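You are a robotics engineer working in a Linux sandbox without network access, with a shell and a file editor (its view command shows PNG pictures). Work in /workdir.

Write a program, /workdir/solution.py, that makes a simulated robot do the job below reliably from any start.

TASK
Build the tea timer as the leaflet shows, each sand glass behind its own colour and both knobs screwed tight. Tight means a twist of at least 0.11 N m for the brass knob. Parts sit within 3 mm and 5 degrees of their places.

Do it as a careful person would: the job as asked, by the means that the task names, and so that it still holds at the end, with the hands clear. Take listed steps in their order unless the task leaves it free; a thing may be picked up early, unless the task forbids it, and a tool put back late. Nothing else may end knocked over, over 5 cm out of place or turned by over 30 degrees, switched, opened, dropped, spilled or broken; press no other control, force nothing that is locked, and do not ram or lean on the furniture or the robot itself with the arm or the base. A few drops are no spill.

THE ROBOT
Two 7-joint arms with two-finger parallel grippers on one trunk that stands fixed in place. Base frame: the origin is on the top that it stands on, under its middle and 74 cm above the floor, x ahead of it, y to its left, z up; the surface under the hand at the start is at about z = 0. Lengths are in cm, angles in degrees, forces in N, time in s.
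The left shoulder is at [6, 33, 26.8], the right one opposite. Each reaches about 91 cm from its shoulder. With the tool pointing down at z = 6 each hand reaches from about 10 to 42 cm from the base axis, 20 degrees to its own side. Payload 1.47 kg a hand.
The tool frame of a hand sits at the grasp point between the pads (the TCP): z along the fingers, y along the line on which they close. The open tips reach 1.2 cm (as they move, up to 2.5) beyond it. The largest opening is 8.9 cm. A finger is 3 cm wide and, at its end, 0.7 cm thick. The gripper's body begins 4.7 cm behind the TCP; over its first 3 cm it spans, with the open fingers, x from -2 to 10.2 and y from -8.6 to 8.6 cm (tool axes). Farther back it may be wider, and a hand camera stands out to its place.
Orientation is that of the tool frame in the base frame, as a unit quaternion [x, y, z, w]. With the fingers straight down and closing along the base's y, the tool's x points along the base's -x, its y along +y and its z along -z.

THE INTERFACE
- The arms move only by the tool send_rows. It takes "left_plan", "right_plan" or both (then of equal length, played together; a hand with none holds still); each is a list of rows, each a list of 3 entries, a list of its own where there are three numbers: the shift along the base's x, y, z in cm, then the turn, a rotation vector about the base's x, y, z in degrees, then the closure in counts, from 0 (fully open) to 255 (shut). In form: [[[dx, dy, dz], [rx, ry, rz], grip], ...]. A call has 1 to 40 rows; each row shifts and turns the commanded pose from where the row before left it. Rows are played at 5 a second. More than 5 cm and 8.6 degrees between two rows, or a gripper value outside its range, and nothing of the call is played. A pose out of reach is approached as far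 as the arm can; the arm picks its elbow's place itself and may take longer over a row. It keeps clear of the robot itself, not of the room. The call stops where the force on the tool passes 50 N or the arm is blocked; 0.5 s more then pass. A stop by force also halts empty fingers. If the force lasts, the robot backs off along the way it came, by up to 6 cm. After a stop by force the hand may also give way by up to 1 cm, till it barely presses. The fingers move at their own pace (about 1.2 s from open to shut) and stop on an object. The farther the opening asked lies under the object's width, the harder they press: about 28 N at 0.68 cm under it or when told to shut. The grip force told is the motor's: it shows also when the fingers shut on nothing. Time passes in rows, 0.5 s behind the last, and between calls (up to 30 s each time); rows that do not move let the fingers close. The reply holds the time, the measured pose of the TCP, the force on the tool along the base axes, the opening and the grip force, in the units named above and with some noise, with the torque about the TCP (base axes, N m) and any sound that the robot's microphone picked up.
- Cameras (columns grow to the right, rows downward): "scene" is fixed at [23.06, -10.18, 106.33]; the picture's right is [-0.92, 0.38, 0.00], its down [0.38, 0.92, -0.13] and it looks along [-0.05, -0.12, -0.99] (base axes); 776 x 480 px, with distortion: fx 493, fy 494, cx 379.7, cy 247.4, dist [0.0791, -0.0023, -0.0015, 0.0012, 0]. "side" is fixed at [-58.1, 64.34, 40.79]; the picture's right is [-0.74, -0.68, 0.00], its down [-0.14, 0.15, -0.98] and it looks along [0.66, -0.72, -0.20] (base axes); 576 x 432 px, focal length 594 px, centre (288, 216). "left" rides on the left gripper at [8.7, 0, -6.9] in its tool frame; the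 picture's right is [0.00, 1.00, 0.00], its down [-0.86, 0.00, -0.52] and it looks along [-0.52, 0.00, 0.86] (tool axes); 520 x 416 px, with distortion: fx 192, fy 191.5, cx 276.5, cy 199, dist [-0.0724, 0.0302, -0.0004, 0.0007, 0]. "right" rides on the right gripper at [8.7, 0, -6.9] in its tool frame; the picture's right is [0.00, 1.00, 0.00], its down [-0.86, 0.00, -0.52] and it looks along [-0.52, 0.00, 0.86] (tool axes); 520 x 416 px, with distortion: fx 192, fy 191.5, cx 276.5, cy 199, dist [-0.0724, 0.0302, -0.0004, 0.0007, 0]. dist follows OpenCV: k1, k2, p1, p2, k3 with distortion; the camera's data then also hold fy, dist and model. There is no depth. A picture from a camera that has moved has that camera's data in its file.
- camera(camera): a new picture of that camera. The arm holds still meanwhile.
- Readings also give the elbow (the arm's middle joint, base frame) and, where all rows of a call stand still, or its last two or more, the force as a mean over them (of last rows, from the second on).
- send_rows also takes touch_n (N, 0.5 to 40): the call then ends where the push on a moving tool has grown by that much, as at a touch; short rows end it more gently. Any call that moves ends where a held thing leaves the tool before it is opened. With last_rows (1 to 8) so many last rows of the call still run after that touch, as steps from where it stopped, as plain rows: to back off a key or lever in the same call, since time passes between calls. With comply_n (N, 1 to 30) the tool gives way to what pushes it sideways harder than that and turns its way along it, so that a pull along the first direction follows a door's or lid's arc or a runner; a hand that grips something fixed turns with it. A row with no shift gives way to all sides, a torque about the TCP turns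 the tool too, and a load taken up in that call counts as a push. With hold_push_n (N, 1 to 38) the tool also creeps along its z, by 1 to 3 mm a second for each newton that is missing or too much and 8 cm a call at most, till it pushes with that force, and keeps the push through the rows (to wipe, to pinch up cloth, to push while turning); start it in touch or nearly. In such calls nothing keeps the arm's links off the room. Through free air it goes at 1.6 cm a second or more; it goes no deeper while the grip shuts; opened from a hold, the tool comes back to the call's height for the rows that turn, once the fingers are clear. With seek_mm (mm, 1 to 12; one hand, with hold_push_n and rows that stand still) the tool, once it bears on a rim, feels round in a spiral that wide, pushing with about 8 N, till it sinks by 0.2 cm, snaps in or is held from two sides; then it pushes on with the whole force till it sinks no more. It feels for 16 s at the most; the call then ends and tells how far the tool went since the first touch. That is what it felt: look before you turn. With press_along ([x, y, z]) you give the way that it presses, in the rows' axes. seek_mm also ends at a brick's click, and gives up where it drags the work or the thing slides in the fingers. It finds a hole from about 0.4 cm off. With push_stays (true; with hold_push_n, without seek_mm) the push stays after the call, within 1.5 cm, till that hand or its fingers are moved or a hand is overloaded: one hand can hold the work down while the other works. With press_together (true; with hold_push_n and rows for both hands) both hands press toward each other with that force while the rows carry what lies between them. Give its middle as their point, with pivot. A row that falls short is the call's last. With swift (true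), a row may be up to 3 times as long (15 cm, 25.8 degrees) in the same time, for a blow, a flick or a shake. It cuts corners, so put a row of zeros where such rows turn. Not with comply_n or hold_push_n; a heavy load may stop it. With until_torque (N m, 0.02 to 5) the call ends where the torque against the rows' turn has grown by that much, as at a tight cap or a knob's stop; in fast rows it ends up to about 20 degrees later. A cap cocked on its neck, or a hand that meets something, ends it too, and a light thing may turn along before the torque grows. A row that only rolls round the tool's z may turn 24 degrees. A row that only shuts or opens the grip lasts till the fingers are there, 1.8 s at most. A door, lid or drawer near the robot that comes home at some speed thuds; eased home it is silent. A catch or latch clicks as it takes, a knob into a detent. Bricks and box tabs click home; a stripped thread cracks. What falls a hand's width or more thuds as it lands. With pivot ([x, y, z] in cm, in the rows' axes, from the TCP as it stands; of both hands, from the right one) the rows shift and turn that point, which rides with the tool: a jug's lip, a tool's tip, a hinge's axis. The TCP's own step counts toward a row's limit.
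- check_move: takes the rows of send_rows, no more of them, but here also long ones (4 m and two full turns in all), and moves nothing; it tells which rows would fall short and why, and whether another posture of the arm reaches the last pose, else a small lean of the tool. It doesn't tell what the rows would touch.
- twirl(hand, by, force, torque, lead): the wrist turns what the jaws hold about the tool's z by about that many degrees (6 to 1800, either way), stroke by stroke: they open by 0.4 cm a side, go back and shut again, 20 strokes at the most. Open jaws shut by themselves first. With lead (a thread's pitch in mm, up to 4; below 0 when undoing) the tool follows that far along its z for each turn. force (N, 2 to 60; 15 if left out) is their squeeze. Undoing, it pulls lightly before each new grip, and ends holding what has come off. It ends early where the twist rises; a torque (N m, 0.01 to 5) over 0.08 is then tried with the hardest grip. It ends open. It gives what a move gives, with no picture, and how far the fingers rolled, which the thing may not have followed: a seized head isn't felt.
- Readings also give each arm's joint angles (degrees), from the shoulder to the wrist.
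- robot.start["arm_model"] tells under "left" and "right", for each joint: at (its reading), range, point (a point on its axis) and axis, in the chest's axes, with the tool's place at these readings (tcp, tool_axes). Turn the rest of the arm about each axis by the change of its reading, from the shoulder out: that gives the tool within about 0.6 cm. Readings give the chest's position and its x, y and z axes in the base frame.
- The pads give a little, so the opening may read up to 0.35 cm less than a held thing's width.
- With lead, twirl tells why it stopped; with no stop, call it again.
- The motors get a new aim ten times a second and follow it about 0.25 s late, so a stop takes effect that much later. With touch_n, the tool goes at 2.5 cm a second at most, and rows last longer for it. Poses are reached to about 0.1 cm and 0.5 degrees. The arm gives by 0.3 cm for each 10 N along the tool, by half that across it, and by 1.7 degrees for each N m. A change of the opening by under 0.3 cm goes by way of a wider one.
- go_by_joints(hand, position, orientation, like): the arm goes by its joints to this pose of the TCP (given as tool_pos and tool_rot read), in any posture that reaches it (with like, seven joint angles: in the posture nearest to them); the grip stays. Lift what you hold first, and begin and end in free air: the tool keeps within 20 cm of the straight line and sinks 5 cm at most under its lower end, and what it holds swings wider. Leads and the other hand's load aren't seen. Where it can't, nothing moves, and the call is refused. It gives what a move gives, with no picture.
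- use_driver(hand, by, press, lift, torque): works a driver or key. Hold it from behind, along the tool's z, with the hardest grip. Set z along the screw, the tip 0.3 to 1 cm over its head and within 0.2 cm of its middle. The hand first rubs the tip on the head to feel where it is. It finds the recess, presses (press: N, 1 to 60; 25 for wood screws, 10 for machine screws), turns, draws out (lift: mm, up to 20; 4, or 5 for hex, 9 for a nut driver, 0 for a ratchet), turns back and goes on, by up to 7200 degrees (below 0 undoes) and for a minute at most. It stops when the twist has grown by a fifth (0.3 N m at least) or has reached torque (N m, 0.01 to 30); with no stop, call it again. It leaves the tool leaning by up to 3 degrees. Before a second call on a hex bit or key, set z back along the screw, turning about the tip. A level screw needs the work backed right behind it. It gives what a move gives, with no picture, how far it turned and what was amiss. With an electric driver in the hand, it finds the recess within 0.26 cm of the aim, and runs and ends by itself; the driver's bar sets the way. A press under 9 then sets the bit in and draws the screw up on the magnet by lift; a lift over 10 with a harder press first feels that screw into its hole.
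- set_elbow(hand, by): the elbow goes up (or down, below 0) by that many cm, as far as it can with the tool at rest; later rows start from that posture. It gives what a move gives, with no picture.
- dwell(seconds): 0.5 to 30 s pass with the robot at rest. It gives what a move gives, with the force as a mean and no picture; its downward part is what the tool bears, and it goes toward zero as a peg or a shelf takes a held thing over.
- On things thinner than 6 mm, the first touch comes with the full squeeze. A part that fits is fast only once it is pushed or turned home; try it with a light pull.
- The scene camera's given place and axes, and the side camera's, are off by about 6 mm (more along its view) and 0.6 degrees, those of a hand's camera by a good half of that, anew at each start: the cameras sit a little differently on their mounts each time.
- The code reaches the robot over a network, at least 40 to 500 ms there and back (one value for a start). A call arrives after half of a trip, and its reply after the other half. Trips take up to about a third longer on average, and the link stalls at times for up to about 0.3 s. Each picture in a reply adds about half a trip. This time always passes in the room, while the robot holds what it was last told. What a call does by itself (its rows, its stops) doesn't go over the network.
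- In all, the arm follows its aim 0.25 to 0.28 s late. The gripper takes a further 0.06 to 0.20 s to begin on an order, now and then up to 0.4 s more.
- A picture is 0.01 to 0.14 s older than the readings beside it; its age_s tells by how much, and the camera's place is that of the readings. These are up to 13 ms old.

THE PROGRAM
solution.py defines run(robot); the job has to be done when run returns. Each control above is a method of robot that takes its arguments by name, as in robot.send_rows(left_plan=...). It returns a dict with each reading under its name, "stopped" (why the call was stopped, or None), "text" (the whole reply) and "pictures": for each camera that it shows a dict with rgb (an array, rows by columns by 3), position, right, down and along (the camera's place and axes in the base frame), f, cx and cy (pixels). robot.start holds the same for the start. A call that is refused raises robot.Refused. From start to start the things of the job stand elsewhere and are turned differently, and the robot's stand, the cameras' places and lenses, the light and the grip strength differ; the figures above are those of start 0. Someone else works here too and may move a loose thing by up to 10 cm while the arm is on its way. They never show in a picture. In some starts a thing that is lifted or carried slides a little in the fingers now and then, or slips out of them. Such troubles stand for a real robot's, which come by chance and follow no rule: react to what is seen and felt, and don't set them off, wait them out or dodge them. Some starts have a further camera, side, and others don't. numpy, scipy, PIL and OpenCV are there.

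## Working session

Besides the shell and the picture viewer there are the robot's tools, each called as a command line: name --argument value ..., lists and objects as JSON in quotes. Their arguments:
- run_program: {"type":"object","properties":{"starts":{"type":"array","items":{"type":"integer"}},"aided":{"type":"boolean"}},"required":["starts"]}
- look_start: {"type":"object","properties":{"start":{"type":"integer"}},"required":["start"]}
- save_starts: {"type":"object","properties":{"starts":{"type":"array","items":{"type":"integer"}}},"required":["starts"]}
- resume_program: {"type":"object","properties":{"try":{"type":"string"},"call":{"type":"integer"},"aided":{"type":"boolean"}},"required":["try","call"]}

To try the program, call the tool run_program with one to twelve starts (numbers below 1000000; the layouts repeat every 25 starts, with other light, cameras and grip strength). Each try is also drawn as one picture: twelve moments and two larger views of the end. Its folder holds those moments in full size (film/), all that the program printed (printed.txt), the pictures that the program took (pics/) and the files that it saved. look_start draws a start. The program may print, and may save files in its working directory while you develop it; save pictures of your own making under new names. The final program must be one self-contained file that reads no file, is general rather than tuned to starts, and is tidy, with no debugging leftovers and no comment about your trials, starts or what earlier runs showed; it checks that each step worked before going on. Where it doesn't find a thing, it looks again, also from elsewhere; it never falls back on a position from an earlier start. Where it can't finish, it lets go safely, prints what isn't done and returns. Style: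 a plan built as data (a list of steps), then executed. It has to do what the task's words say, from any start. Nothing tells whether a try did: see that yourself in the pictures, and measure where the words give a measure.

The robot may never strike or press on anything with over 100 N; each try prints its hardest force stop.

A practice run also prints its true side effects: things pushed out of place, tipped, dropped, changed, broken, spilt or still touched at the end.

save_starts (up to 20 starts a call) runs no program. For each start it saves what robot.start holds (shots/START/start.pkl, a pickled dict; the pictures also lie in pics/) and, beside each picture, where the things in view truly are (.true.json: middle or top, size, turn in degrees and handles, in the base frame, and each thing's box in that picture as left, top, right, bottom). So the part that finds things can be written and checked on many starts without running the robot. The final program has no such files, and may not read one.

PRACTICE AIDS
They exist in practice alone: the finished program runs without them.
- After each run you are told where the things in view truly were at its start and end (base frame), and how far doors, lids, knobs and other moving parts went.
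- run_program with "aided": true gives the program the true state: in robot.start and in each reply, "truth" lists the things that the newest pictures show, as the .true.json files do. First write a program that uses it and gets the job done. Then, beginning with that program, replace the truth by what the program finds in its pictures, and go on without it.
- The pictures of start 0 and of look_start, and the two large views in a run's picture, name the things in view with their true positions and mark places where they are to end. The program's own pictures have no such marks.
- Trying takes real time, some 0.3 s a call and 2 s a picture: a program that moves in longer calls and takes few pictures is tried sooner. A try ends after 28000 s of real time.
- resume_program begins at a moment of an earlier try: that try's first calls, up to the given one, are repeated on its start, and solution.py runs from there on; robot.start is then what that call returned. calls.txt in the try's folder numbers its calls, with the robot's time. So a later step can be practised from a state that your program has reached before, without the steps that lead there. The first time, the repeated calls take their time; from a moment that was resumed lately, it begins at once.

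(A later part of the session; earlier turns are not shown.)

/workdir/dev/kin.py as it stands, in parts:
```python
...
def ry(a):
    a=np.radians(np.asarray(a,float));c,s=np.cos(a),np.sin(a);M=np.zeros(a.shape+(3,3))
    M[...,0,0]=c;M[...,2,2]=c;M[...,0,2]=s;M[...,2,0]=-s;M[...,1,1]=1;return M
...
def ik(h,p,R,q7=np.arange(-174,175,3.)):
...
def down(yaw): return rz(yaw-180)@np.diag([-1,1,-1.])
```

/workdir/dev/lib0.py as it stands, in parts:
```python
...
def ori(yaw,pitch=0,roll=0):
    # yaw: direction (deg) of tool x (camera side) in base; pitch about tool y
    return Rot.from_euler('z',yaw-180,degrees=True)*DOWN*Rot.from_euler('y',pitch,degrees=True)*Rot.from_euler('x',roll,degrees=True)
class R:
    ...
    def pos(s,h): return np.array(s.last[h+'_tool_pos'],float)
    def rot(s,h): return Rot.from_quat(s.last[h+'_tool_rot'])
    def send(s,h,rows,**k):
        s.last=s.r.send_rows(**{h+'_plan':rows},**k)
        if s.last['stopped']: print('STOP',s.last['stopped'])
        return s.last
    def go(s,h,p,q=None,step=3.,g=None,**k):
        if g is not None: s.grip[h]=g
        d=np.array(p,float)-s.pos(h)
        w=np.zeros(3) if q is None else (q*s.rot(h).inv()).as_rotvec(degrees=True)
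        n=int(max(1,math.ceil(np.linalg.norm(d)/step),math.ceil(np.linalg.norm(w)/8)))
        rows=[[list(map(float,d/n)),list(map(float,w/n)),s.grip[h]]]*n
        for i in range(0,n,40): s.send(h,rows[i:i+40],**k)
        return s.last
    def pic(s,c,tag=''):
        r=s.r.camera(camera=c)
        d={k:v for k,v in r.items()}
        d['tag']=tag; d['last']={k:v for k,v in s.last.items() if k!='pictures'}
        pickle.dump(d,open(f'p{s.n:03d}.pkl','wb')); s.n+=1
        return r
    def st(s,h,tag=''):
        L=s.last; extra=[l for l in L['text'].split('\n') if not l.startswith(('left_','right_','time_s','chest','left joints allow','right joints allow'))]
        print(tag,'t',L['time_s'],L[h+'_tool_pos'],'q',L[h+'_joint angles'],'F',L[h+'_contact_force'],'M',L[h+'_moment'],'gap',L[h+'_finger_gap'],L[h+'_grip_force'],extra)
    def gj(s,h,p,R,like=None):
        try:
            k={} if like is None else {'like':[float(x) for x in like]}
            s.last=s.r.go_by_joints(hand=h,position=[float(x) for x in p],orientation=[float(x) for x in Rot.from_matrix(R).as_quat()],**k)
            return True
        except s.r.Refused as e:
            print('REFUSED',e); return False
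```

View /workdir/pics/a.png

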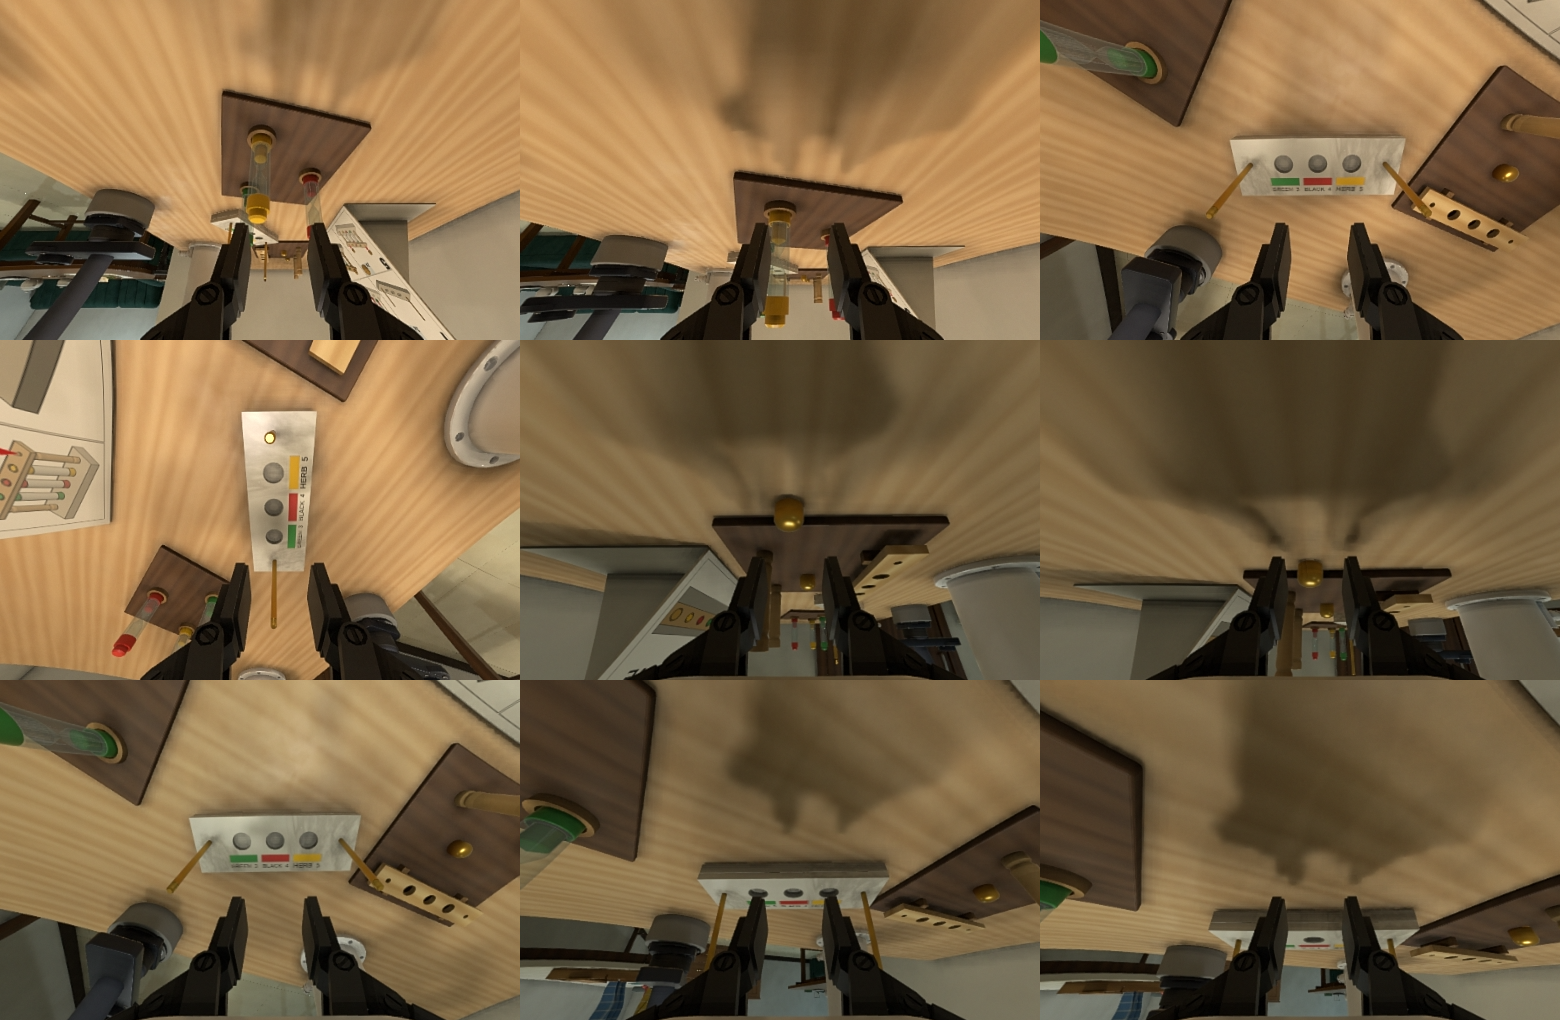

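```bash
cd /workdir; cat > dev/vis0.py <<'E'
import numpy as np, cv2, pickle, glob
from scipy.spatial.transform import Rotation as Rot
from scipy.optimize import least_squares
from scipy.ndimage import map_coordinates
np.set_printoptions(precision=3,suppress=True,linewidth=170)
class View:
    def __init__(s,pic,name=''):
        s.name=name; s.rgb=pic['rgb']; s.img=pic['rgb'].astype(np.float32)
        A=np.array([pic['right'],pic['down'],pic['along']]).T; u,_,v=np.linalg.svd(A); s.R0=u@v; s.p0=np.array(pic['position'],float)
        s.f=np.array([pic['f'],pic.get('fy',pic['f'])]); s.c=np.array([pic['cx'],pic['cy']]); s.d=np.array(pic.get('dist',np.zeros(5)),float)
        s.set(np.zeros(6))
    def set(s,e):
        s.R=s.R0@Rot.from_rotvec(np.radians(e[3:6])).as_matrix(); s.p=s.p0+s.R0@e[:3]; return s
    def proj(s,P):
        Q=(np.asarray(P,float)-s.p)@s.R; z=np.maximum(Q[...,2],1e-3); x=Q[...,0]/z; y=Q[...,1]/z; r=x*x+y*y
        k1,k2,p1,p2,k3=s.d; g=1+r*(k1+r*(k2+r*k3))
        return np.stack([x*g+2*p1*x*y+p2*(r+2*x*x),y*g+p1*(r+2*y*y)+2*p2*x*y],-1)*s.f+s.c
    def ray(s,uv):
        K=np.array([[s.f[0],0,s.c[0]],[0,s.f[1],s.c[1]],[0,0,1]])
        n=cv2.undistortPointsIter(np.array(uv,float).reshape(-1,1,2),K,s.d,None,None,(3,30,1e-6))[:,0]
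        d=np.c_[n,np.ones(len(n))]@s.R.T; return d/np.linalg.norm(d,axis=1)[:,None]
    def sample(s,uv):
        uv=uv.astype(np.float32); return cv2.remap(s.img,uv[...,0],uv[...,1],cv2.INTER_CUBIC)
    def plane(s,o,u,v,a,b,res):
        A,B=np.meshgrid(np.arange(a[0],a[1],res),np.arange(b[1],b[0],-res))
        return np.clip(s.sample(s.proj(np.array(o)+A[...,None]*u+B[...,None]*v)),0,255).astype(np.uint8)
def load(run):
    out=[]
    for f in sorted(glob.glob(f'/workdir/runs/{run}/p*.pkl')):
        p=pickle.load(open(f,'rb')); (n,pic),=p['pictures'].items(); v=View(pic,n); v.tag=p['tag']; v.last=p['last']; v.truth=p.get('truth'); out.append(v)
    return out
def grid(im,a,b,res,step=1):
    im=np.ascontiguousarray(im[:,:,::-1])
    for x in np.arange(np.ceil(a[0]),a[1],step):
        X=int(round((x-a[0])/res)); cv2.putText(im,'%g'%x,(X-4,10),0,0.35,(255,0,0))
        for y in np.arange(np.ceil(b[0]),b[1],step): cv2.circle(im,(X,int(round((b[1]-y)/res))),1,(255,0,0),-1)
    for y in np.arange(np.ceil(b[0]),b[1],step): cv2.putText(im,'%g'%y,(0,int(round((b[1]-y)/res))+3),0,0.35,(255,0,0))
    return im
E
python3 - <<'E'
import sys;sys.path.insert(0,'/workdir/dev')
from vis0 import *
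V=load('005_start20');a=np.radians(-65);u=np.array([np.cos(a),np.sin(a),0]);v=np.array([-u[1],u[0],0])
cv2.imwrite('/workdir/pics/a.png',np.vstack([grid(V[i].plane([22.9,-13,2],u,v,(-11,11),(-5,5),.025),(-11,11),(-5,5),.025) for i in (33,29)]))
E
```

```text
(no output)
```

View /workdir/pics/a.png

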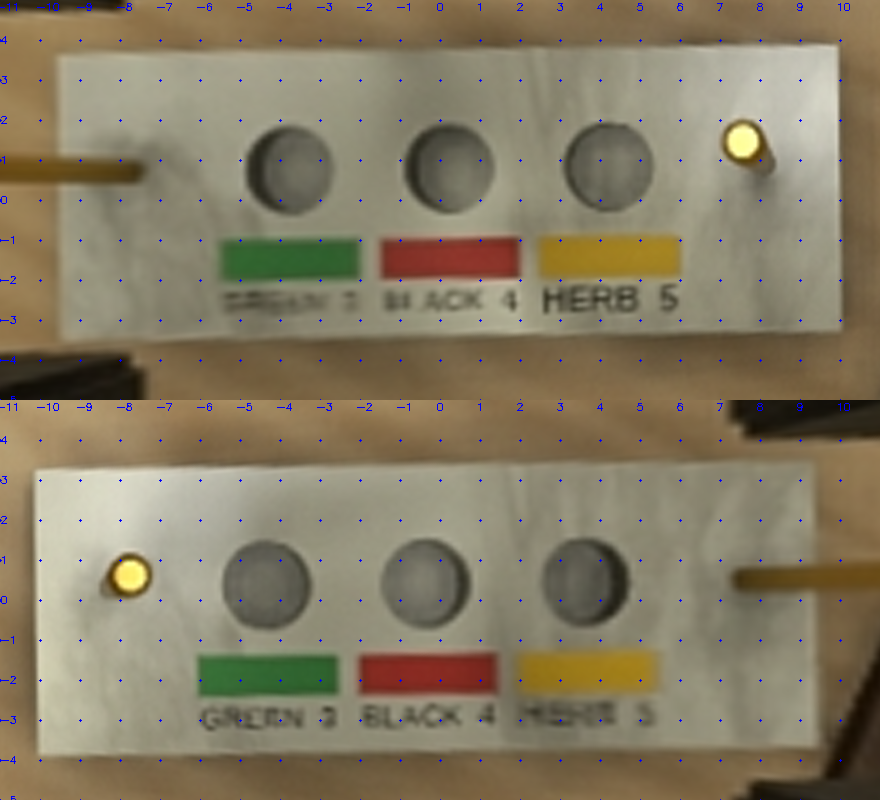

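```bash
cd /workdir; cat > dev/fit0.py <<'E'
import sys;sys.path.insert(0,'/workdir/dev')
from vis0 import *
def rect(cx,cy,hx,hy,z,step=.4,m=.2):
    P=[];N=[]
    for s in (-1,1):
        for x in np.linspace(-hx+m,hx-m,max(2,int(2*hx/step))): P.append([cx+x,cy+s*hy,z]);N.append([0,s,0])
        for y in np.linspace(-hy+m,hy-m,max(3,int(2*hy/step))): P.append([cx+s*hx,cy+y,z]);N.append([s,0,0])
    return np.array(P),np.array(N,float)
def circ(cx,cy,r,z,n=24):
    a=np.arange(n)*2*np.pi/n;N=np.c_[np.cos(a),np.sin(a),0*a];return N*r+[cx,cy,z],N
def model(g):
    z,sy,sr,py,phx,phy,sx,hx,hy=g
    L=[rect(0,0,hx,hy,z)+(0,)]+[circ(k*sx,sy,sr,z)+(1,) for k in(-1,0,1)]+[rect(k*sx,py,phx,phy,z,.3)+(2,) for k in (-1,0,1)]
    return np.vstack([l[0] for l in L]),np.vstack([l[1] for l in L]),np.concatenate([[l[2]]*len(l[0]) for l in L])
def place(P,pose,vec=False):
    Q=Rot.from_euler('z',pose[2],degrees=True).apply(P);return Q if vec else Q+[pose[0],pose[1],0]
def measure(v,g,pose,rng):
    P,N,K=model(g);P=place(P,pose);N=place(N,pose,True);T=np.cross([0,0,1],N)
    uv=v.proj(P);t=v.proj(P+.01*T)-uv;n=np.c_[t[:,1],-t[:,0]];n/=np.linalg.norm(n,axis=1)[:,None];n*=np.sign((n*(v.proj(P+.01*N)-uv)).sum(1))[:,None]
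    s=np.arange(-rng-1,rng+1.01,.25);S=v.sample(uv[:,None]+n[:,None]*s[None,:,None])
    Y=S@np.array([.3,.59,.11]);ch=np.where((K==0)[:,None],-S[...,2],np.where((K==2)[:,None],S[...,2],Y))
    G=ch[:,6:]-ch[:,:-6];ss=s[3:-3];i=np.clip(G.argmax(1),1,len(ss)-2);r=np.arange(len(i));a,b,c=G[r,i-1],G[r,i],G[r,i+1]
    d=ss[i]+.25*np.clip(.5*(a-c)/np.minimum(a-2*b+c,-1e-6),-1,1)
    ok=(b>10)&(Y.min(1)>25)&(uv[:,1]>3)&(uv[:,1]<330)&((K!=0)|(((v.p-P)*N).sum(1)<0))
    return uv+n*d[:,None],n,ok
if __name__=='__main__':
    V=[v for i,v in enumerate(load('005_start20')) if v.tag=='base' and i<36]
    x=np.r_[22.9,-13,-64.5,np.zeros(12),2,.6,1.1,-1.6,1.75,.5,4,9.8,3.6]
    E=lambda x,v:x[3:9] if v.name=='left' else x[9:15]
    for it,rng in enumerate((4,4,3,2,1.5,1.5)):
        M=[measure(v.set(E(x,v)),x[15:],x[:3],rng) for v in V];x0=x.copy()
        def res(x,per=False):
            P=place(model(x0[15:])[0],x[:3]) if it<2 else place(modelfix(x[15:]),x[:3])
            o=[((v.set(E(x,v)).proj(P)-m)*n).sum(1)[ok] for v,(m,n,ok) in zip(V,M)]
            return o if per else np.concatenate(o+[(x-x0)*.1,[(x[15]-2)*1000]])
        def modelfix(g):
            P0=model(x0[15:])[0];return P0+sum((model(x0[15:]+1e-7*e)[0]-P0)*1e7*d for e,d in zip(np.eye(9),g-x0[15:]))
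        x=least_squares(res,x,loss='cauchy',f_scale=max(.3,rng/4),max_nfev=15).x
        print(x[:3],x[3:9],x[9:15],x[15:],np.median(abs(res(x))))
    for v in V:
        m,n,ok=measure(v.set(E(x,v)),x[15:],x[:3],1.5);P=model(x[15:])[0]
        r=least_squares(lambda p:((v.proj(place(P,p)+[0,0,p[3]])-m)*n).sum(1)[ok],np.r_[x[:3],0],loss='cauchy',f_scale=.3)
        print(v.name,r.x-np.r_[x[:3],0],ok.sum(),np.median(abs(r.fun)).round(2),v.last[v.name+'_joint angles'])
E
time python3 dev/fit0.py
```

```text
[ 22.855 -13.012 -63.999] [-0.374 -0.157  0.774  0.014  0.562 -0.375] [ 0.089  0.307  0.06   0.101  0.319 -0.218] [ 2.    0.6   1.1  -1.6   1.75  0.5   4.    9.8   3.6 ] 0.32731922876756825
[ 22.853 -13.014 -64.049] [-0.341 -0.165  0.77  -0.001  0.496 -0.351] [ 0.09   0.281  0.067  0.042  0.307 -0.168] [ 2.    0.6   1.1  -1.6   1.75  0.5   4.    9.8   3.6 ] 0.3353571559337506
[ 22.869 -12.988 -64.144] [-0.329 -0.186  0.703 -0.06   0.432 -0.296] [ 0.105  0.295 -0.058  0.034  0.257 -0.084] [ 2.     0.604  1.123 -1.659  1.769  0.506  4.027  9.85   3.607] 0.2479146341485215
[ 22.859 -12.975 -64.269] [-0.266 -0.167  0.789  0.033  0.282 -0.218] [ 0.124  0.274 -0.042 -0.005  0.192  0.023] [ 2.     0.611  1.123 -1.652  1.767  0.505  4.027  9.848  3.595] 0.21902226153841517
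[ 22.862 -12.968 -64.292] [-0.272 -0.152  0.843  0.087  0.277 -0.195] [ 0.127  0.26  -0.012 -0.027  0.18   0.046] [ 2.     0.608  1.122 -1.653  1.763  0.504  4.021  9.834  3.594] 0.20119494802206922
[ 22.859 -12.97  -64.304] [-0.258 -0.156  0.828  0.079  0.255 -0.197] [ 0.129  0.263 -0.025 -0.025  0.175  0.055] [ 2.     0.612  1.122 -1.651  1.763  0.505  4.024  9.841  3.592] 0.20805975185369147
left [ 0.02  -0.272  0.015 -0.26 ] 214 0.12 [74.0, 7.4, -4.5, 118.0, 0.7, 54.6, 158.9]
left [-0.117 -0.207  0.05  -0.201] 233 0.12 [61.3, 7.7, 8.7, 117.8, -1.6, 54.6, 95.8]
left [-0.088 -0.085  0.04  -0.309] 238 0.09 [56.9, 7.7, 13.3, 117.8, -2.3, 54.6, 36.4]
left [ 0.007 -0.05   0.008 -0.269] 286 0.13 [54.6, 7.7, 15.7, 118.0, -2.6, 54.5, 6.6]
left [ 0.095 -0.055 -0.101 -0.291] 234 0.13 [57.7, 7.5, 12.4, 118.0, -1.9, 54.5, -38.9]
left [ 0.109 -0.155 -0.045 -0.156] 222 0.13 [54.1, 7.7, 16.1, 118.0, -2.4, 54.6, -83.5]
left [ 0.162 -0.136 -0.03  -0.268] 235 0.14 [53.2, 2.5, 16.8, 107.2, -0.6, 70.2, -84.6]
left [-0.02  -0.022 -0.08  -0.348] 286 0.1 [53.6, 2.6, 16.5, 107.2, -0.8, 70.2, 5.5]
right [-0.072  0.125 -0.054 -0.044] 287 0.15 [47.2, -43.8, 2.1, 146.3, 1.1, 77.4, 113.6]
right [-0.024  0.042  0.026 -0.031] 286 0.14 [48.3, -43.8, 1.0, 146.4, 0.7, 77.4, -66.0]
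right [ 0.018  0.011 -0.077 -0.023] 236 0.12 [49.8, -39.7, -0.2, 160.7, -0.1, 59.1, -155.4]
right [-0.004  0.01  -0.003  0.006] 232 0.09 [48.3, -39.8, 1.3, 160.8, 1.1, 59.0, -111.3]
right [ 0.022  0.03  -0.007 -0.01 ] 287 0.14 [48.4, -39.8, 1.2, 160.8, 1.0, 58.9, -66.3]
right [ 0.003  0.011  0.129 -0.007] 230 0.1 [47.9, -39.8, 1.6, 160.7, 1.3, 59.0, -21.5]
right [0.013 0.036 0.045 0.014] 235 0.11 [46.5, -39.8, 2.9, 160.8, 2.3, 59.0, 22.8]
right [0.015 0.022 0.03  0.048] 229 0.08 [45.7, -39.9, 3.7, 160.8, 2.9, 58.9, 67.4]
right [ 0.011  0.01  -0.004  0.023] 287 0.14 [46.1, -39.9, 3.4, 160.9, 2.5, 58.9, 112.3]
right [ 0.012  0.027  0.078 -0.022] 230 0.11 [45.5, -40.0, 4.0, 160.7, 2.9, 59.1, 157.3]
right [-0.018 -0.003  0.092 -0.004] 191 0.13 [41.4, -22.8, 2.2, 149.4, 1.2, 53.4, 17.9]
real	0m4.771s
user	0m7.375s
sys	0m0.190s
```

```bash
cd /workdir; cat > dev/fit1.py <<'E'
import sys;sys.path.insert(0,'/workdir/dev')
from fit0 import *
import fit0
def place(P,pose,vec=False):
    Q=(Rot.from_rotvec(np.radians([pose[4],pose[5],0]))*Rot.from_euler('z',pose[2],degrees=True)).apply(P);return Q if vec else Q+[pose[0],pose[1],pose[3]]
fit0.place=place
g=np.array([2,.6,1.115,-1.65,1.75,.5,4,9.79,3.58]);P0=model(g)[0]
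for h in ('left','right'):
  for tilt in (0,1):
    V=[v for i,v in enumerate(load('005_start20')) if v.tag=='base' and i<36 and v.name==h]
    x=np.r_[22.9,-13,-64.5,0,0,0,np.zeros(6)]
    for it,rng in enumerate((5,4,3,2,1.5,1.5)):
        M=[measure(v.set(x[6:]),g,x[:6],rng) for v in V];x0=x.copy()
        def res(x):
            P=place(P0,x[:6]);return np.concatenate([((v.set(x[6:]).proj(P)-m)*n).sum(1)[ok] for v,(m,n,ok) in zip(V,M)]+[x[4:6]*(0 if tilt else 1000)])
        r=least_squares(res,x,loss='soft_l1',f_scale=max(.3,rng/4),max_nfev=25);x=r.x
    print(h,x,np.median(abs(res(x))));print('  sd',.2*np.sqrt(np.diag(np.linalg.inv(r.jac.T@r.jac))))
  for v in V:
        m,n,ok=measure(v.set(x[6:]),g,x[:6],1.5)
        r=least_squares(lambda p:((v.proj(place(P0,np.r_[p,x[4:6]]))-m)*n).sum(1)[ok],x[:4],loss='cauchy',f_scale=.3)
        print('    ',r.x-x[:4],ok.sum(),np.median(abs(r.fun)).round(2))
E
time python3 dev/fit1.py
```

```text
left [ 22.884 -13.141 -75.377  -7.655  -0.     -0.      1.386  -3.914   7.248   0.26   -5.422   9.29 ] 0.1338213924189125
  sd [0.002 0.002 1.191 1.789 0.    0.    0.171 0.911 1.538 0.015 0.609 1.023]
left [ 22.886 -13.141 -75.41   -7.755  -0.001  -0.062   1.391  -3.964   7.334   0.26   -5.439   9.316] 0.1326040324414514
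  sd [0.002 0.002 1.212 1.793 0.03  0.061 0.174 0.913 1.542 0.015 0.62  1.041]
     [ 0.01   0.009  0.052 -0.062] 232 0.1
     [-0.013 -0.003  0.016  0.04 ] 233 0.11
     [-0.003  0.004  0.008 -0.012] 237 0.1
     [0.004 0.002 0.032 0.013] 284 0.12
     [ 0.003  0.006 -0.023 -0.027] 233 0.09
     [-0.011 -0.027 -0.     0.038] 235 0.1
     [-0.017 -0.01  -0.046  0.059] 235 0.13
     [-0.003  0.002 -0.071 -0.024] 285 0.1
right [ 22.861 -12.936 -64.376  -6.949   0.      0.      0.165  -3.304   6.043   0.079   0.093   0.116] 0.14386438727726397
  sd [0.001 0.001 0.033 0.766 0.    0.    0.007 0.396 0.656 0.016 0.019 0.027]
right [ 22.856 -12.937 -64.375  -7.293  -0.057   0.188   0.165  -3.482   6.338   0.077   0.093   0.115] 0.14312900623802355
  sd [0.002 0.001 0.033 0.77  0.03  0.049 0.007 0.398 0.66  0.016 0.019 0.027]
     [-0.061  0.082 -0.082 -0.006] 285 0.15
     [-0.029  0.029  0.017  0.021] 284 0.13
     [ 0.008 -0.006 -0.057 -0.016] 235 0.12
     [-0.015 -0.007 -0.037  0.01 ] 231 0.08
     [ 0.017  0.007 -0.025 -0.01 ] 285 0.13
     [ 0.003 -0.018  0.13   0.001] 228 0.09
     [0.013 0.007 0.03  0.023] 234 0.1
     [ 0.011 -0.002 -0.03   0.055] 229 0.08
     [ 0.008 -0.012 -0.019  0.013] 285 0.13
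     [ 0.026 -0.003  0.097 -0.02 ] 229 0.09
     [ 0.015  0.006  0.07  -0.008] 189 0.14
real	0m2.678s
user	0m3.614s
sys	0m0.307s
```

```bash
cd /workdir; cat dev/lib0.py dev/kin.py > solution.py; cat >> solution.py <<'E'
def best(h,p,R,ref=0):
    Q=ik(h,np.array(p,float),R); w=np.array([0,0.5,1,0,1,0,0])
    return Q[np.argmin((((Q-ref)*w)**2).sum(1))]
def run(robot):
    r=R(robot)
    def J(h,p,yaw,pitch=0,tag=None):
        M=down(yaw)@ry(pitch)
        if r.gj(h,p,M,best(h,p,M)) and tag: r.pic(h,tag)
    def G(h,g): r.grip[h]=g; r.send(h,[[[0,0,0],[0,0,0],g]])
    J('left',[30,5,32],150);J('left',[28,-6,28],90,-59)
    h='right'
    J(h,[32,-37,27],180); 
    J(h,[28,-24,22],180); r.pic('left','grip');J(h,[28,-24,22],270); r.pic('left','grip'); G(h,140); r.pic('left','grip')
    def show(p,yaw,tag,zs,ys=-15,g=140):
        p=np.array(p); J(h,[p[0],p[1],27],yaw); G(h,g); r.go(h,p+[0,0,5]); r.pic(h,tag+'_hover'); r.go(h,p,step=1); r.go(h,p); r.pic(h,tag+'_at'); r.st(h,tag); G(h,255); r.st(h,tag); r.pic(h,tag+'_shut')
        r.go(h,p+[0,0,3],step=1); r.st(h,tag); r.pic(h,tag+'_lift'); r.go(h,[p[0],p[1],27]); r.pic(h,tag+'_up')
        J(h,[28,ys,zs[0]],270)
        for z in zs: r.go(h,[28,ys,z]); r.pic('left',tag+'_side')
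        r.pic(h,tag+'_carried')
        print([t for t in r.last['truth'] if tag in t['name']], r.last['right_tool_pos'])
        J(h,[p[0],p[1],27],yaw); r.go(h,p+[0,0,3]); r.go(h,p+[0,0,3]); r.go(h,p,step=.5,touch_n=4); r.st(h,'back'); G(h,g); r.go(h,[p[0],p[1],27])
    show([37,-30.5,9.2],180,'spindle',[28])
    show([32.4,-35,3.8],180,'knob',[26,32])
    show([25,-36.5,4.0],270,'bar',[33],-21,100)
    r.go('left',[28,25,30]); 
    p=np.array([25.5,6.6,10.7]);tag='glass';J(h,[p[0],p[1],27],180); G(h,140); r.go(h,p+[0,0,5]); r.pic(h,tag+'_hover'); r.go(h,p,step=1); r.go(h,p); r.pic(h,tag+'_at'); G(h,255); r.st(h,tag); r.pic(h,tag+'_shut')
    r.go(h,p+[0,0,3],step=1); r.st(h,tag); r.pic(h,tag+'_lift'); r.go(h,[p[0],p[1],27])
    J(h,[28,-15,29],270); r.go('left',[28,-6,28]); r.pic('left',tag+'_side'); r.go('left',[28,20,30])
    a=np.radians(-64.376);u=np.array([np.cos(a),np.sin(a),0]);v=np.array([-u[1],u[0],0]);s=np.array([22.861,-12.936,0])-4*u+.6*v
    J(h,s+[0,0,27],115.6); r.go(h,s+[0,0,14]); r.pic(h,'ins'); r.go(h,s+[0,0,12.3]); r.go(h,s+[0,0,12.3]); r.pic(h,'ins'); r.st(h,s); r.go(h,s+[0,0,10.3],step=.2,touch_n=4); r.st(h,'ins'); r.pic(h,'ins')
    G(h,160); r.pic(h,'ins'); r.go(h,s+[0,0,20]); r.pic(h,'ins')
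E
```

```text
(no output)
```

run_program --starts '[20]' --aided true

```text
start 20: the program ran to its end; ended at 173 s after 109 calls; force stops 0; side effects: none; picture: runs/006_start20/film.png
truly, at the start (base frame, cm): timer base middle [22.9, -13.0, 6.3], turned -65.0 degrees; green sand glass middle [25.5, 6.6, 6.0], turned 166.0 degrees; red sand glass middle [34.6, 10.1, 6.0], turned 166.0 degrees; yellow sand glass middle [28.2, 17.3, 6.0], turned 166.0 degrees; top bar middle [25.0, -36.5, 2.5], turned -90.0 degrees; spindle middle [37.0, -30.5, 5.2], turned -180.0 degrees; spindle middle [37.0, -42.5, 5.2], turned -180.0 degrees; brass knob middle [32.4, -35.0, 1.9], turned 86.0 degrees; brass knob middle [34.4, -48.7, 1.0], turned 114.0 degrees; tea timer leaflet middle [52.4, -21.7, 13.3], turned -90.0 degrees; sand glass board middle [30.2, 11.1, 0.9], turned -104.0 degrees; spindle board middle [31.0, -36.5, 1.5], turned -90.0 degrees
truly, at the end (base frame, cm): timer base middle [22.9, -13.0, 6.3], turned -65.0 degrees; green sand glass middle [21.8, -9.1, 6.5], turned 102.0 degrees; red sand glass middle [34.6, 10.1, 6.0], turned 166.0 degrees; yellow sand glass middle [28.2, 17.3, 6.0], turned 166.0 degrees; top bar middle [25.1, -36.5, 2.5], turned -90.0 degrees; spindle middle [37.0, -30.6, 5.2], turned 180.0 degrees; spindle middle [37.0, -42.5, 5.2], turned -180.0 degrees; brass knob middle [32.6, -34.9, 1.9], turned 85.0 degrees; brass knob middle [34.4, -48.7, 1.0], turned 114.0 degrees; sand glass board middle [30.2, 11.1, 0.9], turned -104.0 degrees; tea timer leaflet middle [52.4, -21.7, 13.3], turned -90.0 degrees; spindle board middle [31.0, -36.5, 1.5], turned -90.0 degrees
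 [-20.0, -23.9, 19.2, 169.3, 13.8, 33.9, 166.2] F [-0.3, 0.7, -1.2] M [-0.02, 0.01, 0.01] gap 2.05 23.6 []
[{'name': 'brass knob', 'centre': [28.0, -15.0, 30.1], 'size': [2.1, 2.1, 1.9], 'yaw': 175.0, 'tilt': 0, 'foot_top_z': [29.2, 31.1]}, {'name': 'brass knob', 'centre': [34.4, -48.7, 1.0], 'size': [2.1, 2.1, 1.9], 'yaw': 114.0, 'tilt': 0, 'foot_top_z': [0.0, 1.9]}] [27.98, -15.01, 32.07]
back t 96.2 [32.54, -34.9, 3.82] q [-21.0, -15.1, 20.5, 169.7, 12.6, 25.0, 167.3] F [-0.2, 0.4, -0.2] M [0.0, 0.01, 0.02] gap 2.05 23.9 []
bar t 108.2 [24.99, -36.49, 4.04] q [19.4, -44.8, -51.3, 180.9, -52.0, 44.1, 110.3] F [1.0, 0.2, -0.3] M [-0.02, 0.0, -0.04] gap 5.42 0.0 []
bar t 109.9 [25.0, -36.5, 4.05] q [19.5, -44.7, -51.2, 180.8, -51.9, 44.1, 110.3] F [0.8, -0.5, -0.4] M [0.0, 0.03, 0.04] gap 3.4 23.5 []
bar t 111.4 [24.97, -36.44, 7.01] q [18.4, -55.9, -45.0, 179.9, -45.0, 55.9, 108.2] F [-0.1, 0.7, 1.1] M [-0.01, -0.02, -0.02] gap 3.4 23.9 []
[{'name': 'top bar', 'centre': [28.0, -21.0, 31.5], 'size': [19.6, 3.4, 0.8], 'yaw': -90.0, 'tilt': 0, 'foot_top_z': [31.1, 31.9]}] [28.04, -20.95, 33.05]
STOP stopped in row 6 (right hand): the force on the tool changed by as much as was asked; the commanded pose now lies on the row's line, as far along as the tool got
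back t 125.2 [25.07, -36.43, 4.04] q [17.4, -42.5, -47.4, 181.0, -48.1, 42.0, 108.3] F [-0.3, -0.5, 0.4] M [-0.01, 0.04, -0.02] gap 3.4 24.0 ["stopped in row 6 (right hand): the force on the tool changed by as much as was asked; the commanded pose now lies on the row's line, as far along as the tool got"]
glass t 144.2 [25.5, 6.61, 10.77] q [56.2, 5.0, 7.6, 132.6, -1.0, 42.5, -115.5] F [-0.1, 0.1, 0.2] M [-0.02, 0.0, -0.01] gap 2.07 23.8 []
glass t 145.7 [25.41, 6.54, 13.72] q [55.9, 1.6, 7.9, 131.1, -0.3, 47.4, -116.0] F [0.6, 0.2, 0.2] M [-0.01, 0.0, -0.02] gap 2.07 24.1 []
[21.67213699 -9.0699161   0.        ] t 167.1 [21.72, -9.09, 12.29] q [53.8, -27.7, 3.2, 161.7, 1.9, 46.1, -60.0] F [0.2, -0.6, 0.3] M [0.0, 0.01, -0.01] gap 2.07 24.4 []
STOP stopped in row 7 (right hand): the force on the tool changed by as much as was asked; the commanded pose now lies on the row's line, as far along as the tool got
ins t 169.3 [21.72, -9.08, 11.29] q [53.7, -26.1, 3.3, 162.5, 1.9, 43.7, -60.0] F [0.9, -0.9, 0.2] M [0.01, -0.03, -0.02] gap 2.07 23.8 ["stopped in row 7 (right hand): the force on the tool changed by as much as was asked; the commanded pose now lies on the row's line, as far along as the tool got"]
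```

```bash
cd /workdir/runs/006_start20; head -7 printed.txt | cut -c1-200; python3 - <<'E'
import sys;sys.path.insert(0,'/workdir/dev')
from vis0 import *
V=load('006_start20');print([(i,v.tag) for i,v in enumerate(V)])
g=lambda t:[v.rgb[:,:,::-1] for v in V if v.tag==t]
up=lambda i,x0,y0,w,h,k:cv2.resize(i[y0:y0+h,x0:x0+w],None,fx=k,fy=k,interpolation=cv2.INTER_CUBIC)
r1=np.hstack([up(i,216,100,130,250,2)[::-1,::-1] for t in ('spindle_side','knob_side','bar_side','glass_side') for i in g(t)]+[up(g('grip')[0],216,100,130,250,2)[::-1,::-1]])
r2=np.hstack([up(g(t)[0],211,130,130,210,2) for t in ('spindle_at','spindle_shut','spindle_carried','knob_at','knob_shut','knob_carried')])
r3=np.hstack([up(i,211,130,130,210,2) for i in g('glass_shut')+g('ins')])
cv2.imwrite('/workdir/pics/a.png',np.vstack([r1,r2,r3]))
E
```

```text
spindle t 37.4 [37.05, -30.5, 9.25] q [14.4, -17.1, -10.5, 159.3, -5.1, 37.5, -171.7] F [-0.8, 0.3, 1.1] M [0.0, 0.0, -0.01] gap 3.95 0.1 []
spindle t 39.1 [37.04, -30.51, 9.23] q [14.3, -17.1, -10.5, 159.3, -5.1, 37.5, -171.7] F [-0.4, 0.2, 0.3] M [-0.04, -0.02, 0.02] gap 1.59 23.5 []
spindle t 40.6 [36.99, -30.48, 12.35] q [14.2, -22.4, -10.0, 157.3, -5.4, 44.8, -171.3] F [-0.1, 0.6, 0.3] M [0.04, 0.06, -0.01] gap 1.59 23.7 []
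[{'name': 'spindle', 'centre': [28.0, -15.0, 24.0], 'size': [1.7, 1.6, 8.6], 'yaw': -90.0, 'tilt': 0, 'foot_top_z': [19.7, 28.3]}, {'name': 'spindle', 'centre': [37.0, -42.5, 5.2], 'size': [1.7, 1.6, 
STOP stopped in row 7 (right hand): the force on the tool changed by as much as was asked; the commanded pose now lies on the row's line, as far along as the tool got
back t 62.4 [37.1, -30.56, 9.23] q [14.4, -16.9, -10.6, 159.1, -5.1, 37.7, -171.8] F [0.5, -0.3, -0.8] M [-0.02, -0.04, -0.01] gap 1.59 24.2 ["stopped in row 7 (right hand): the force on the tool chan
knob t 78.8 [32.38, -34.96, 3.77] q [-21.1, -15.4, 20.5, 170.2, 12.8, 24.7, 167.1] F [0.1, 0.1, -0.2] M [-0.02, 0.01, 0.0] gap 4.06 0.1 []
[(0, 'grip'), (1, 'grip'), (2, 'grip'), (3, 'spindle_hover'), (4, 'spindle_at'), (5, 'spindle_shut'), (6, 'spindle_lift'), (7, 'spindle_up'), (8, 'spindle_side'), (9, 'spindle_carried'), (10, 'knob_hover'), (11, 'knob_at'), (12, 'knob_shut'), (13, 'knob_lift'), (14, 'knob_up'), (15, 'knob_side'), (16, 'knob_side'), (17, 'knob_carried'), (18, 'bar_hover'), (19, 'bar_at'), (20, 'bar_shut'), (21, 'bar_lift'), (22, 'bar_up'), (23, 'bar_side'), (24, 'bar_carried'), (25, 'glass_hover'), (26, 'glass_at'), (27, 'glass_shut'), (28, 'glass_lift'), (29, 'glass_side'), (30, 'ins'), (31, 'ins'), (32, 'ins'), (33, 'ins'), (34, 'ins')]
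```

View /workdir/pics/a.png

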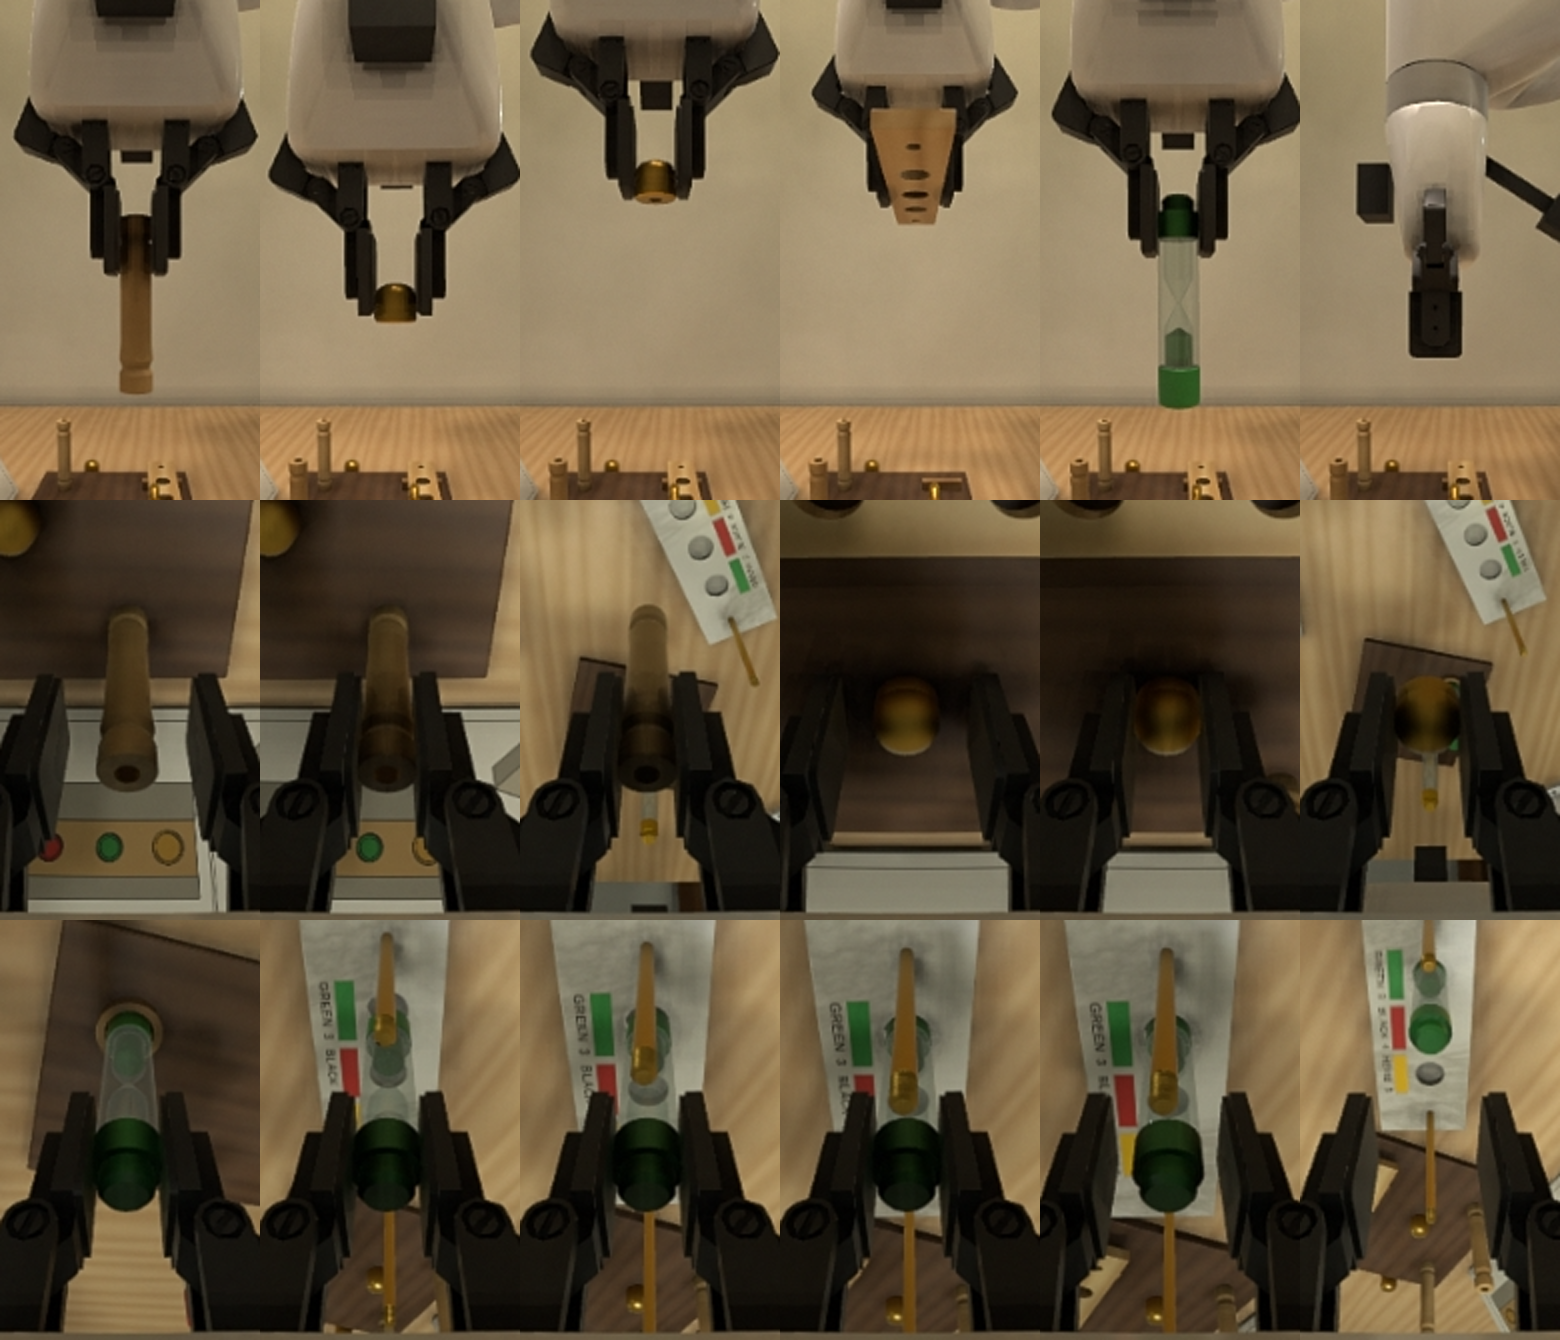

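```bash
cd /workdir; cat > dev/exp4.py <<'E'
np.set_printoptions(precision=2,suppress=True,linewidth=150)
def best(h,p,R,ref=0):
    Q=ik(h,np.array(p,float),R); w=np.array([0,0.5,1,0,1,0,0])
    return Q[np.argmin((((Q-ref)*w)**2).sum(1))]
def run(robot):
    r=R(robot);h='right'
    def J(h,p,yaw,pitch=0,tag=None,ref=0):
        M=down(yaw)@ry(pitch)
        if r.gj(h,p,M,best(h,p,M,ref)) and tag: r.pic(h,tag)
    def G(h,g): r.grip[h]=g; r.send(h,[[[0,0,0],[0,0,0],g]])
    def fine(p,yaw,show=False):
        for i in range(5):
            r.go(h,p,ori(yaw),step=2); e=r.pos(h)-p
            if show: print('   err',e,(r.rot(h)*ori(yaw).inv()).as_rotvec(degrees=True))
            if np.linalg.norm(e[:2])<.025: break
    def dn(z,step=.25,f=4):
        p=r.pos(h);n=int(np.ceil((p[2]-z)/step)); r.last=robot.send_rows(right_plan=[[[0,0,(z-p[2])/n],[0,0,0],r.grip[h]]]*n,touch_n=f); print('  dn',r.pos(h),r.pos(h)-p,bool(r.last['stopped']),r.last[h+'_contact_force']); return r.pos(h)[2]
    def pick(p,yaw,tag,g=140):
        p=np.array(p); J(h,[p[0],p[1],25],yaw); G(h,g); r.go(h,p+[0,0,5]); r.pic(h,tag+'_hover'); fine(p,yaw); r.pic(h,tag+'_at'); G(h,255); r.pic(h,tag+'_shut'); r.go(h,p+[0,0,3],step=1); r.pic(h,tag+'_lift');r.go(h,[p[0],p[1],25])
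    def put(s,yaw,z0,z1,tag,rel=True):
        J(h,s+[0,0,25],yaw); r.pic(h,tag+'_over')
        for k,d in enumerate([(0,0)]+[(.12*np.cos(a),.12*np.sin(a)) for a in np.arange(6)*np.pi/3]+[(.24*np.cos(a),.24*np.sin(a)) for a in np.arange(12)*np.pi/6]):
            fine(s+[d[0],d[1],z0+.4],yaw,k==0)
            if k==0: r.pic(h,tag+'_ins')
            if dn(z1-.4,.25 if z0-z1<3 else .5)<z1+.25: break
        print(tag,'tries',k); r.pic(h,tag+'_in')
        if rel: G(h,int(255-(r.last[h+'_finger_gap']+1)*28.6)); r.go(h,s+[0,0,25]); r.pic(h,tag+'_done')
    J('left',[30,30,32],150)
    a=np.radians(-64.376);u=np.array([np.cos(a),np.sin(a),0]);v=np.array([-u[1],u[0],0]);c=np.array([22.861,-12.936,0])+.6*v
    for k,p in enumerate(([25.5,6.6],[34.6,10.1],[28.2,17.3])):
        pick(p+[10.7],150,'glass'); put(c+4*(k-1)*u,115.6-25*k+25,11.8,11.2,'glass')
    for k,p in ((-8,[37,-30.5]),(8,[37,-42.5])):
        pick(p+[9.4],90,'spindle'); put(c+k*u,115.6 if k<0 else -64.4,21.1,10.5,'spindle')
    pick([25,-36.5,4.4],90,'bar',100); put(c,115.6,14.9,12.9,'bar')
    pick([32.4,-35,3.7],90,'knob'); put(c-8*u,115.6,15.4,15.2,'knob',False)
    print(r.last['truth'])
    r.last=robot.twirl(hand=h,by=720,force=15,torque=.2,lead=.8); r.st(h,'twirl'); r.pic(h,'tw'); r.pic('side','tw')
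    print([t for t in r.last['truth'] if 'knob' in t['name']])
E
cat dev/lib0.py dev/kin.py dev/exp4.py > solution.py
```

```text
(no output)
```

run_program --starts '[20]' --aided true

```text
start 20: the program ran to its end; ended at 520 s after 473 calls; force stops 0; side effects: none; picture: runs/007_start20/film.png
truly, at the start (base frame, cm): timer base middle [22.9, -13.0, 6.3], turned -65.0 degrees; green sand glass middle [25.5, 6.6, 6.0], turned 166.0 degrees; red sand glass middle [34.6, 10.1, 6.0], turned 166.0 degrees; yellow sand glass middle [28.2, 17.3, 6.0], turned 166.0 degrees; top bar middle [25.0, -36.5, 2.5], turned -90.0 degrees; spindle middle [37.0, -30.5, 5.2], turned -180.0 degrees; spindle middle [37.0, -42.5, 5.2], turned -180.0 degrees; brass knob middle [32.4, -35.0, 1.9], turned 86.0 degrees; brass knob middle [34.4, -48.7, 1.0], turned 114.0 degrees; tea timer leaflet middle [52.4, -21.7, 13.3], turned -90.0 degrees; sand glass board middle [30.2, 11.1, 0.9], turned -104.0 degrees; spindle board middle [31.0, -36.5, 1.5], turned -90.0 degrees
truly, at the end (base frame, cm): timer base middle [22.8, -13.2, 6.3], turned -65.0 degrees; green sand glass middle [21.7, -9.3, 6.5], turned 156.0 degrees; red sand glass middle [23.4, -12.9, 6.5], turned 130.0 degrees; yellow sand glass middle [25.0, -16.6, 6.5], turned 106.0 degrees; top bar middle [29.3, -10.2, 0.4], turned -59.0 degrees; spindle middle [20.0, -5.7, 6.5], turned -170.0 degrees; spindle middle [30.8, -23.5, 2.5], turned 51.0 degrees; brass knob middle [8.1, 7.5, 1.0], turned -119.0 degrees; brass knob middle [34.4, -48.7, 1.0], turned 114.0 degrees; sand glass board middle [30.2, 11.1, 0.9], turned -104.0 degrees; spindle board middle [31.0, -36.5, 1.5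], turned -90.0 degrees; tea timer leaflet middle [52.4, -21.7, 13.3], turned -90.0 degrees

  dn [ 23.7  -12.72  14.81] [ 0.02  0.06 -0.55] True [0.3, -0.3, 1.5]
bar tries 18
   err [ 0.14 -0.04 -0.09] [ 0.04 -0.16 -0.02]
   err [-0.02  0.01  0.03] [ 0.28  0.23 -0.02]
   err [-0.02  0.02 -0.11] [ 0.04 -0.16 -0.02]
   err [-0.03 -0.01  0.11] [ 0.04 -0.16 -0.02]
   err [-0.02 -0.01  0.  ] [-0.45  0.15 -0.02]
  dn [19.97 -5.38 15.4 ] [ 0.05  0.09 -0.4 ] True [-0.2, -1.2, -0.5]
knob tries 0
[{'name': 'timer base', 'centre': [22.8, -13.2, 6.3], 'size': [19.6, 7.2, 12.6], 'yaw': -65.0, 'tilt': 0, 'foot_top_z': [0.0, 12.6]}, {'name': 'green sand glass', 'centre': [21.7, -9.3, 6.5], 'size': [2.1, 2.1, 10.2], 'yaw': 156.0, 'tilt': 0, 'foot_top_z': [1.4, 11.7]}, {'name': 'red sand glass', 'centre': [23.4, -12.9, 6.5], 'size': [2.1, 2.1, 10.2], 'yaw': 130.0, 'tilt': 0, 'foot_top_z': [1.4, 11.7]}, {'name': 'yellow sand glass', 'centre': [25.0, -16.6, 6.5], 'size': [2.1, 2.1, 10.2], 'yaw': 106.0, 'tilt': 0, 'foot_top_z': [1.4, 11.7]}, {'name': 'top bar', 'centre': [29.3, -10.2, 0.4], 'size': [19.6, 3.4, 0.8], 'yaw': -59.0, 'tilt': 180, 'foot_top_z': [0.0, 0.8]}, {'name': 'spindle', 'centre': [20.0, -5.7, 6.5], 'size': [1.7, 1.6, 8.6], 'yaw': -170.0, 'tilt': 0, 'foot_top_z': [2.2, 10.9]}, {'name': 'spindle', 'centre': [30.8, -23.5, 2.5], 'size': [1.7, 1.6, 8.6], 'yaw': 51.0, 'tilt': 100, 'foot_top_z': [0.9, 4.1]}, {'name': 'brass knob', 'centre': [20.0, -5.4, 13.5], 'size': [2.1, 2.1, 1.9], 'yaw': 110.0, 'tilt': 1, 'foot_top_z': [12.5, 14.5]}, {'name': 'brass knob', 'centre': [34.4, -48.7, 1.0], 'size': [2.1, 2.1, 1.9], 'yaw': 114.0, 'tilt': 0, 'foot_top_z': [0.0, 1.9]}, {'name': 'sand glass board', 'centre': [30.2, 11.1, 0.9], 'size': [19.0, 16.0, 1.7], 'yaw': -104.0, 'tilt': 0, 'foot_top_z':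 [0.0, 1.7]}, {'name': 'spindle board', 'centre': [31.0, -36.5, 1.5], 'size': [22.0, 19.0, 3.0], 'yaw': -90.0, 'tilt': 0, 'foot_top_z': [0.0, 3.0]}, {'name': 'tea timer leaflet', 'centre': [52.4, -21.7, 13.3], 'size': [42.0, 19.3, 26.5], 'yaw': -90.0, 'tilt': 0, 'foot_top_z': [0.0, 26.5]}]
twirl t 519.8 [19.93, -5.38, 15.13] q [41.2, -27.6, 21.8, 154.6, 12.9, 52.2, 17.3] F [0.0, -1.0, 0.4] M [-0.02, 0.01, 0.01] gap 0.0 19.3 ['heard: thud', 'fingers rolled: 260.0', 'strokes: 2', 'stopped: the grip shut on nothing']
[{'name': 'brass knob', 'centre': [8.1, 7.5, 1.0], 'size': [2.1, 2.1, 1.9], 'yaw': -119.0, 'tilt': 89, 'foot_top_z': [-0.3, 2.3]}, {'name': 'brass knob', 'centre': [34.4, -48.7, 1.0], 'size': [2.1, 2.1, 1.9], 'yaw': 114.0, 'tilt': 0, 'foot_top_z': [0.0, 1.9]}]
```

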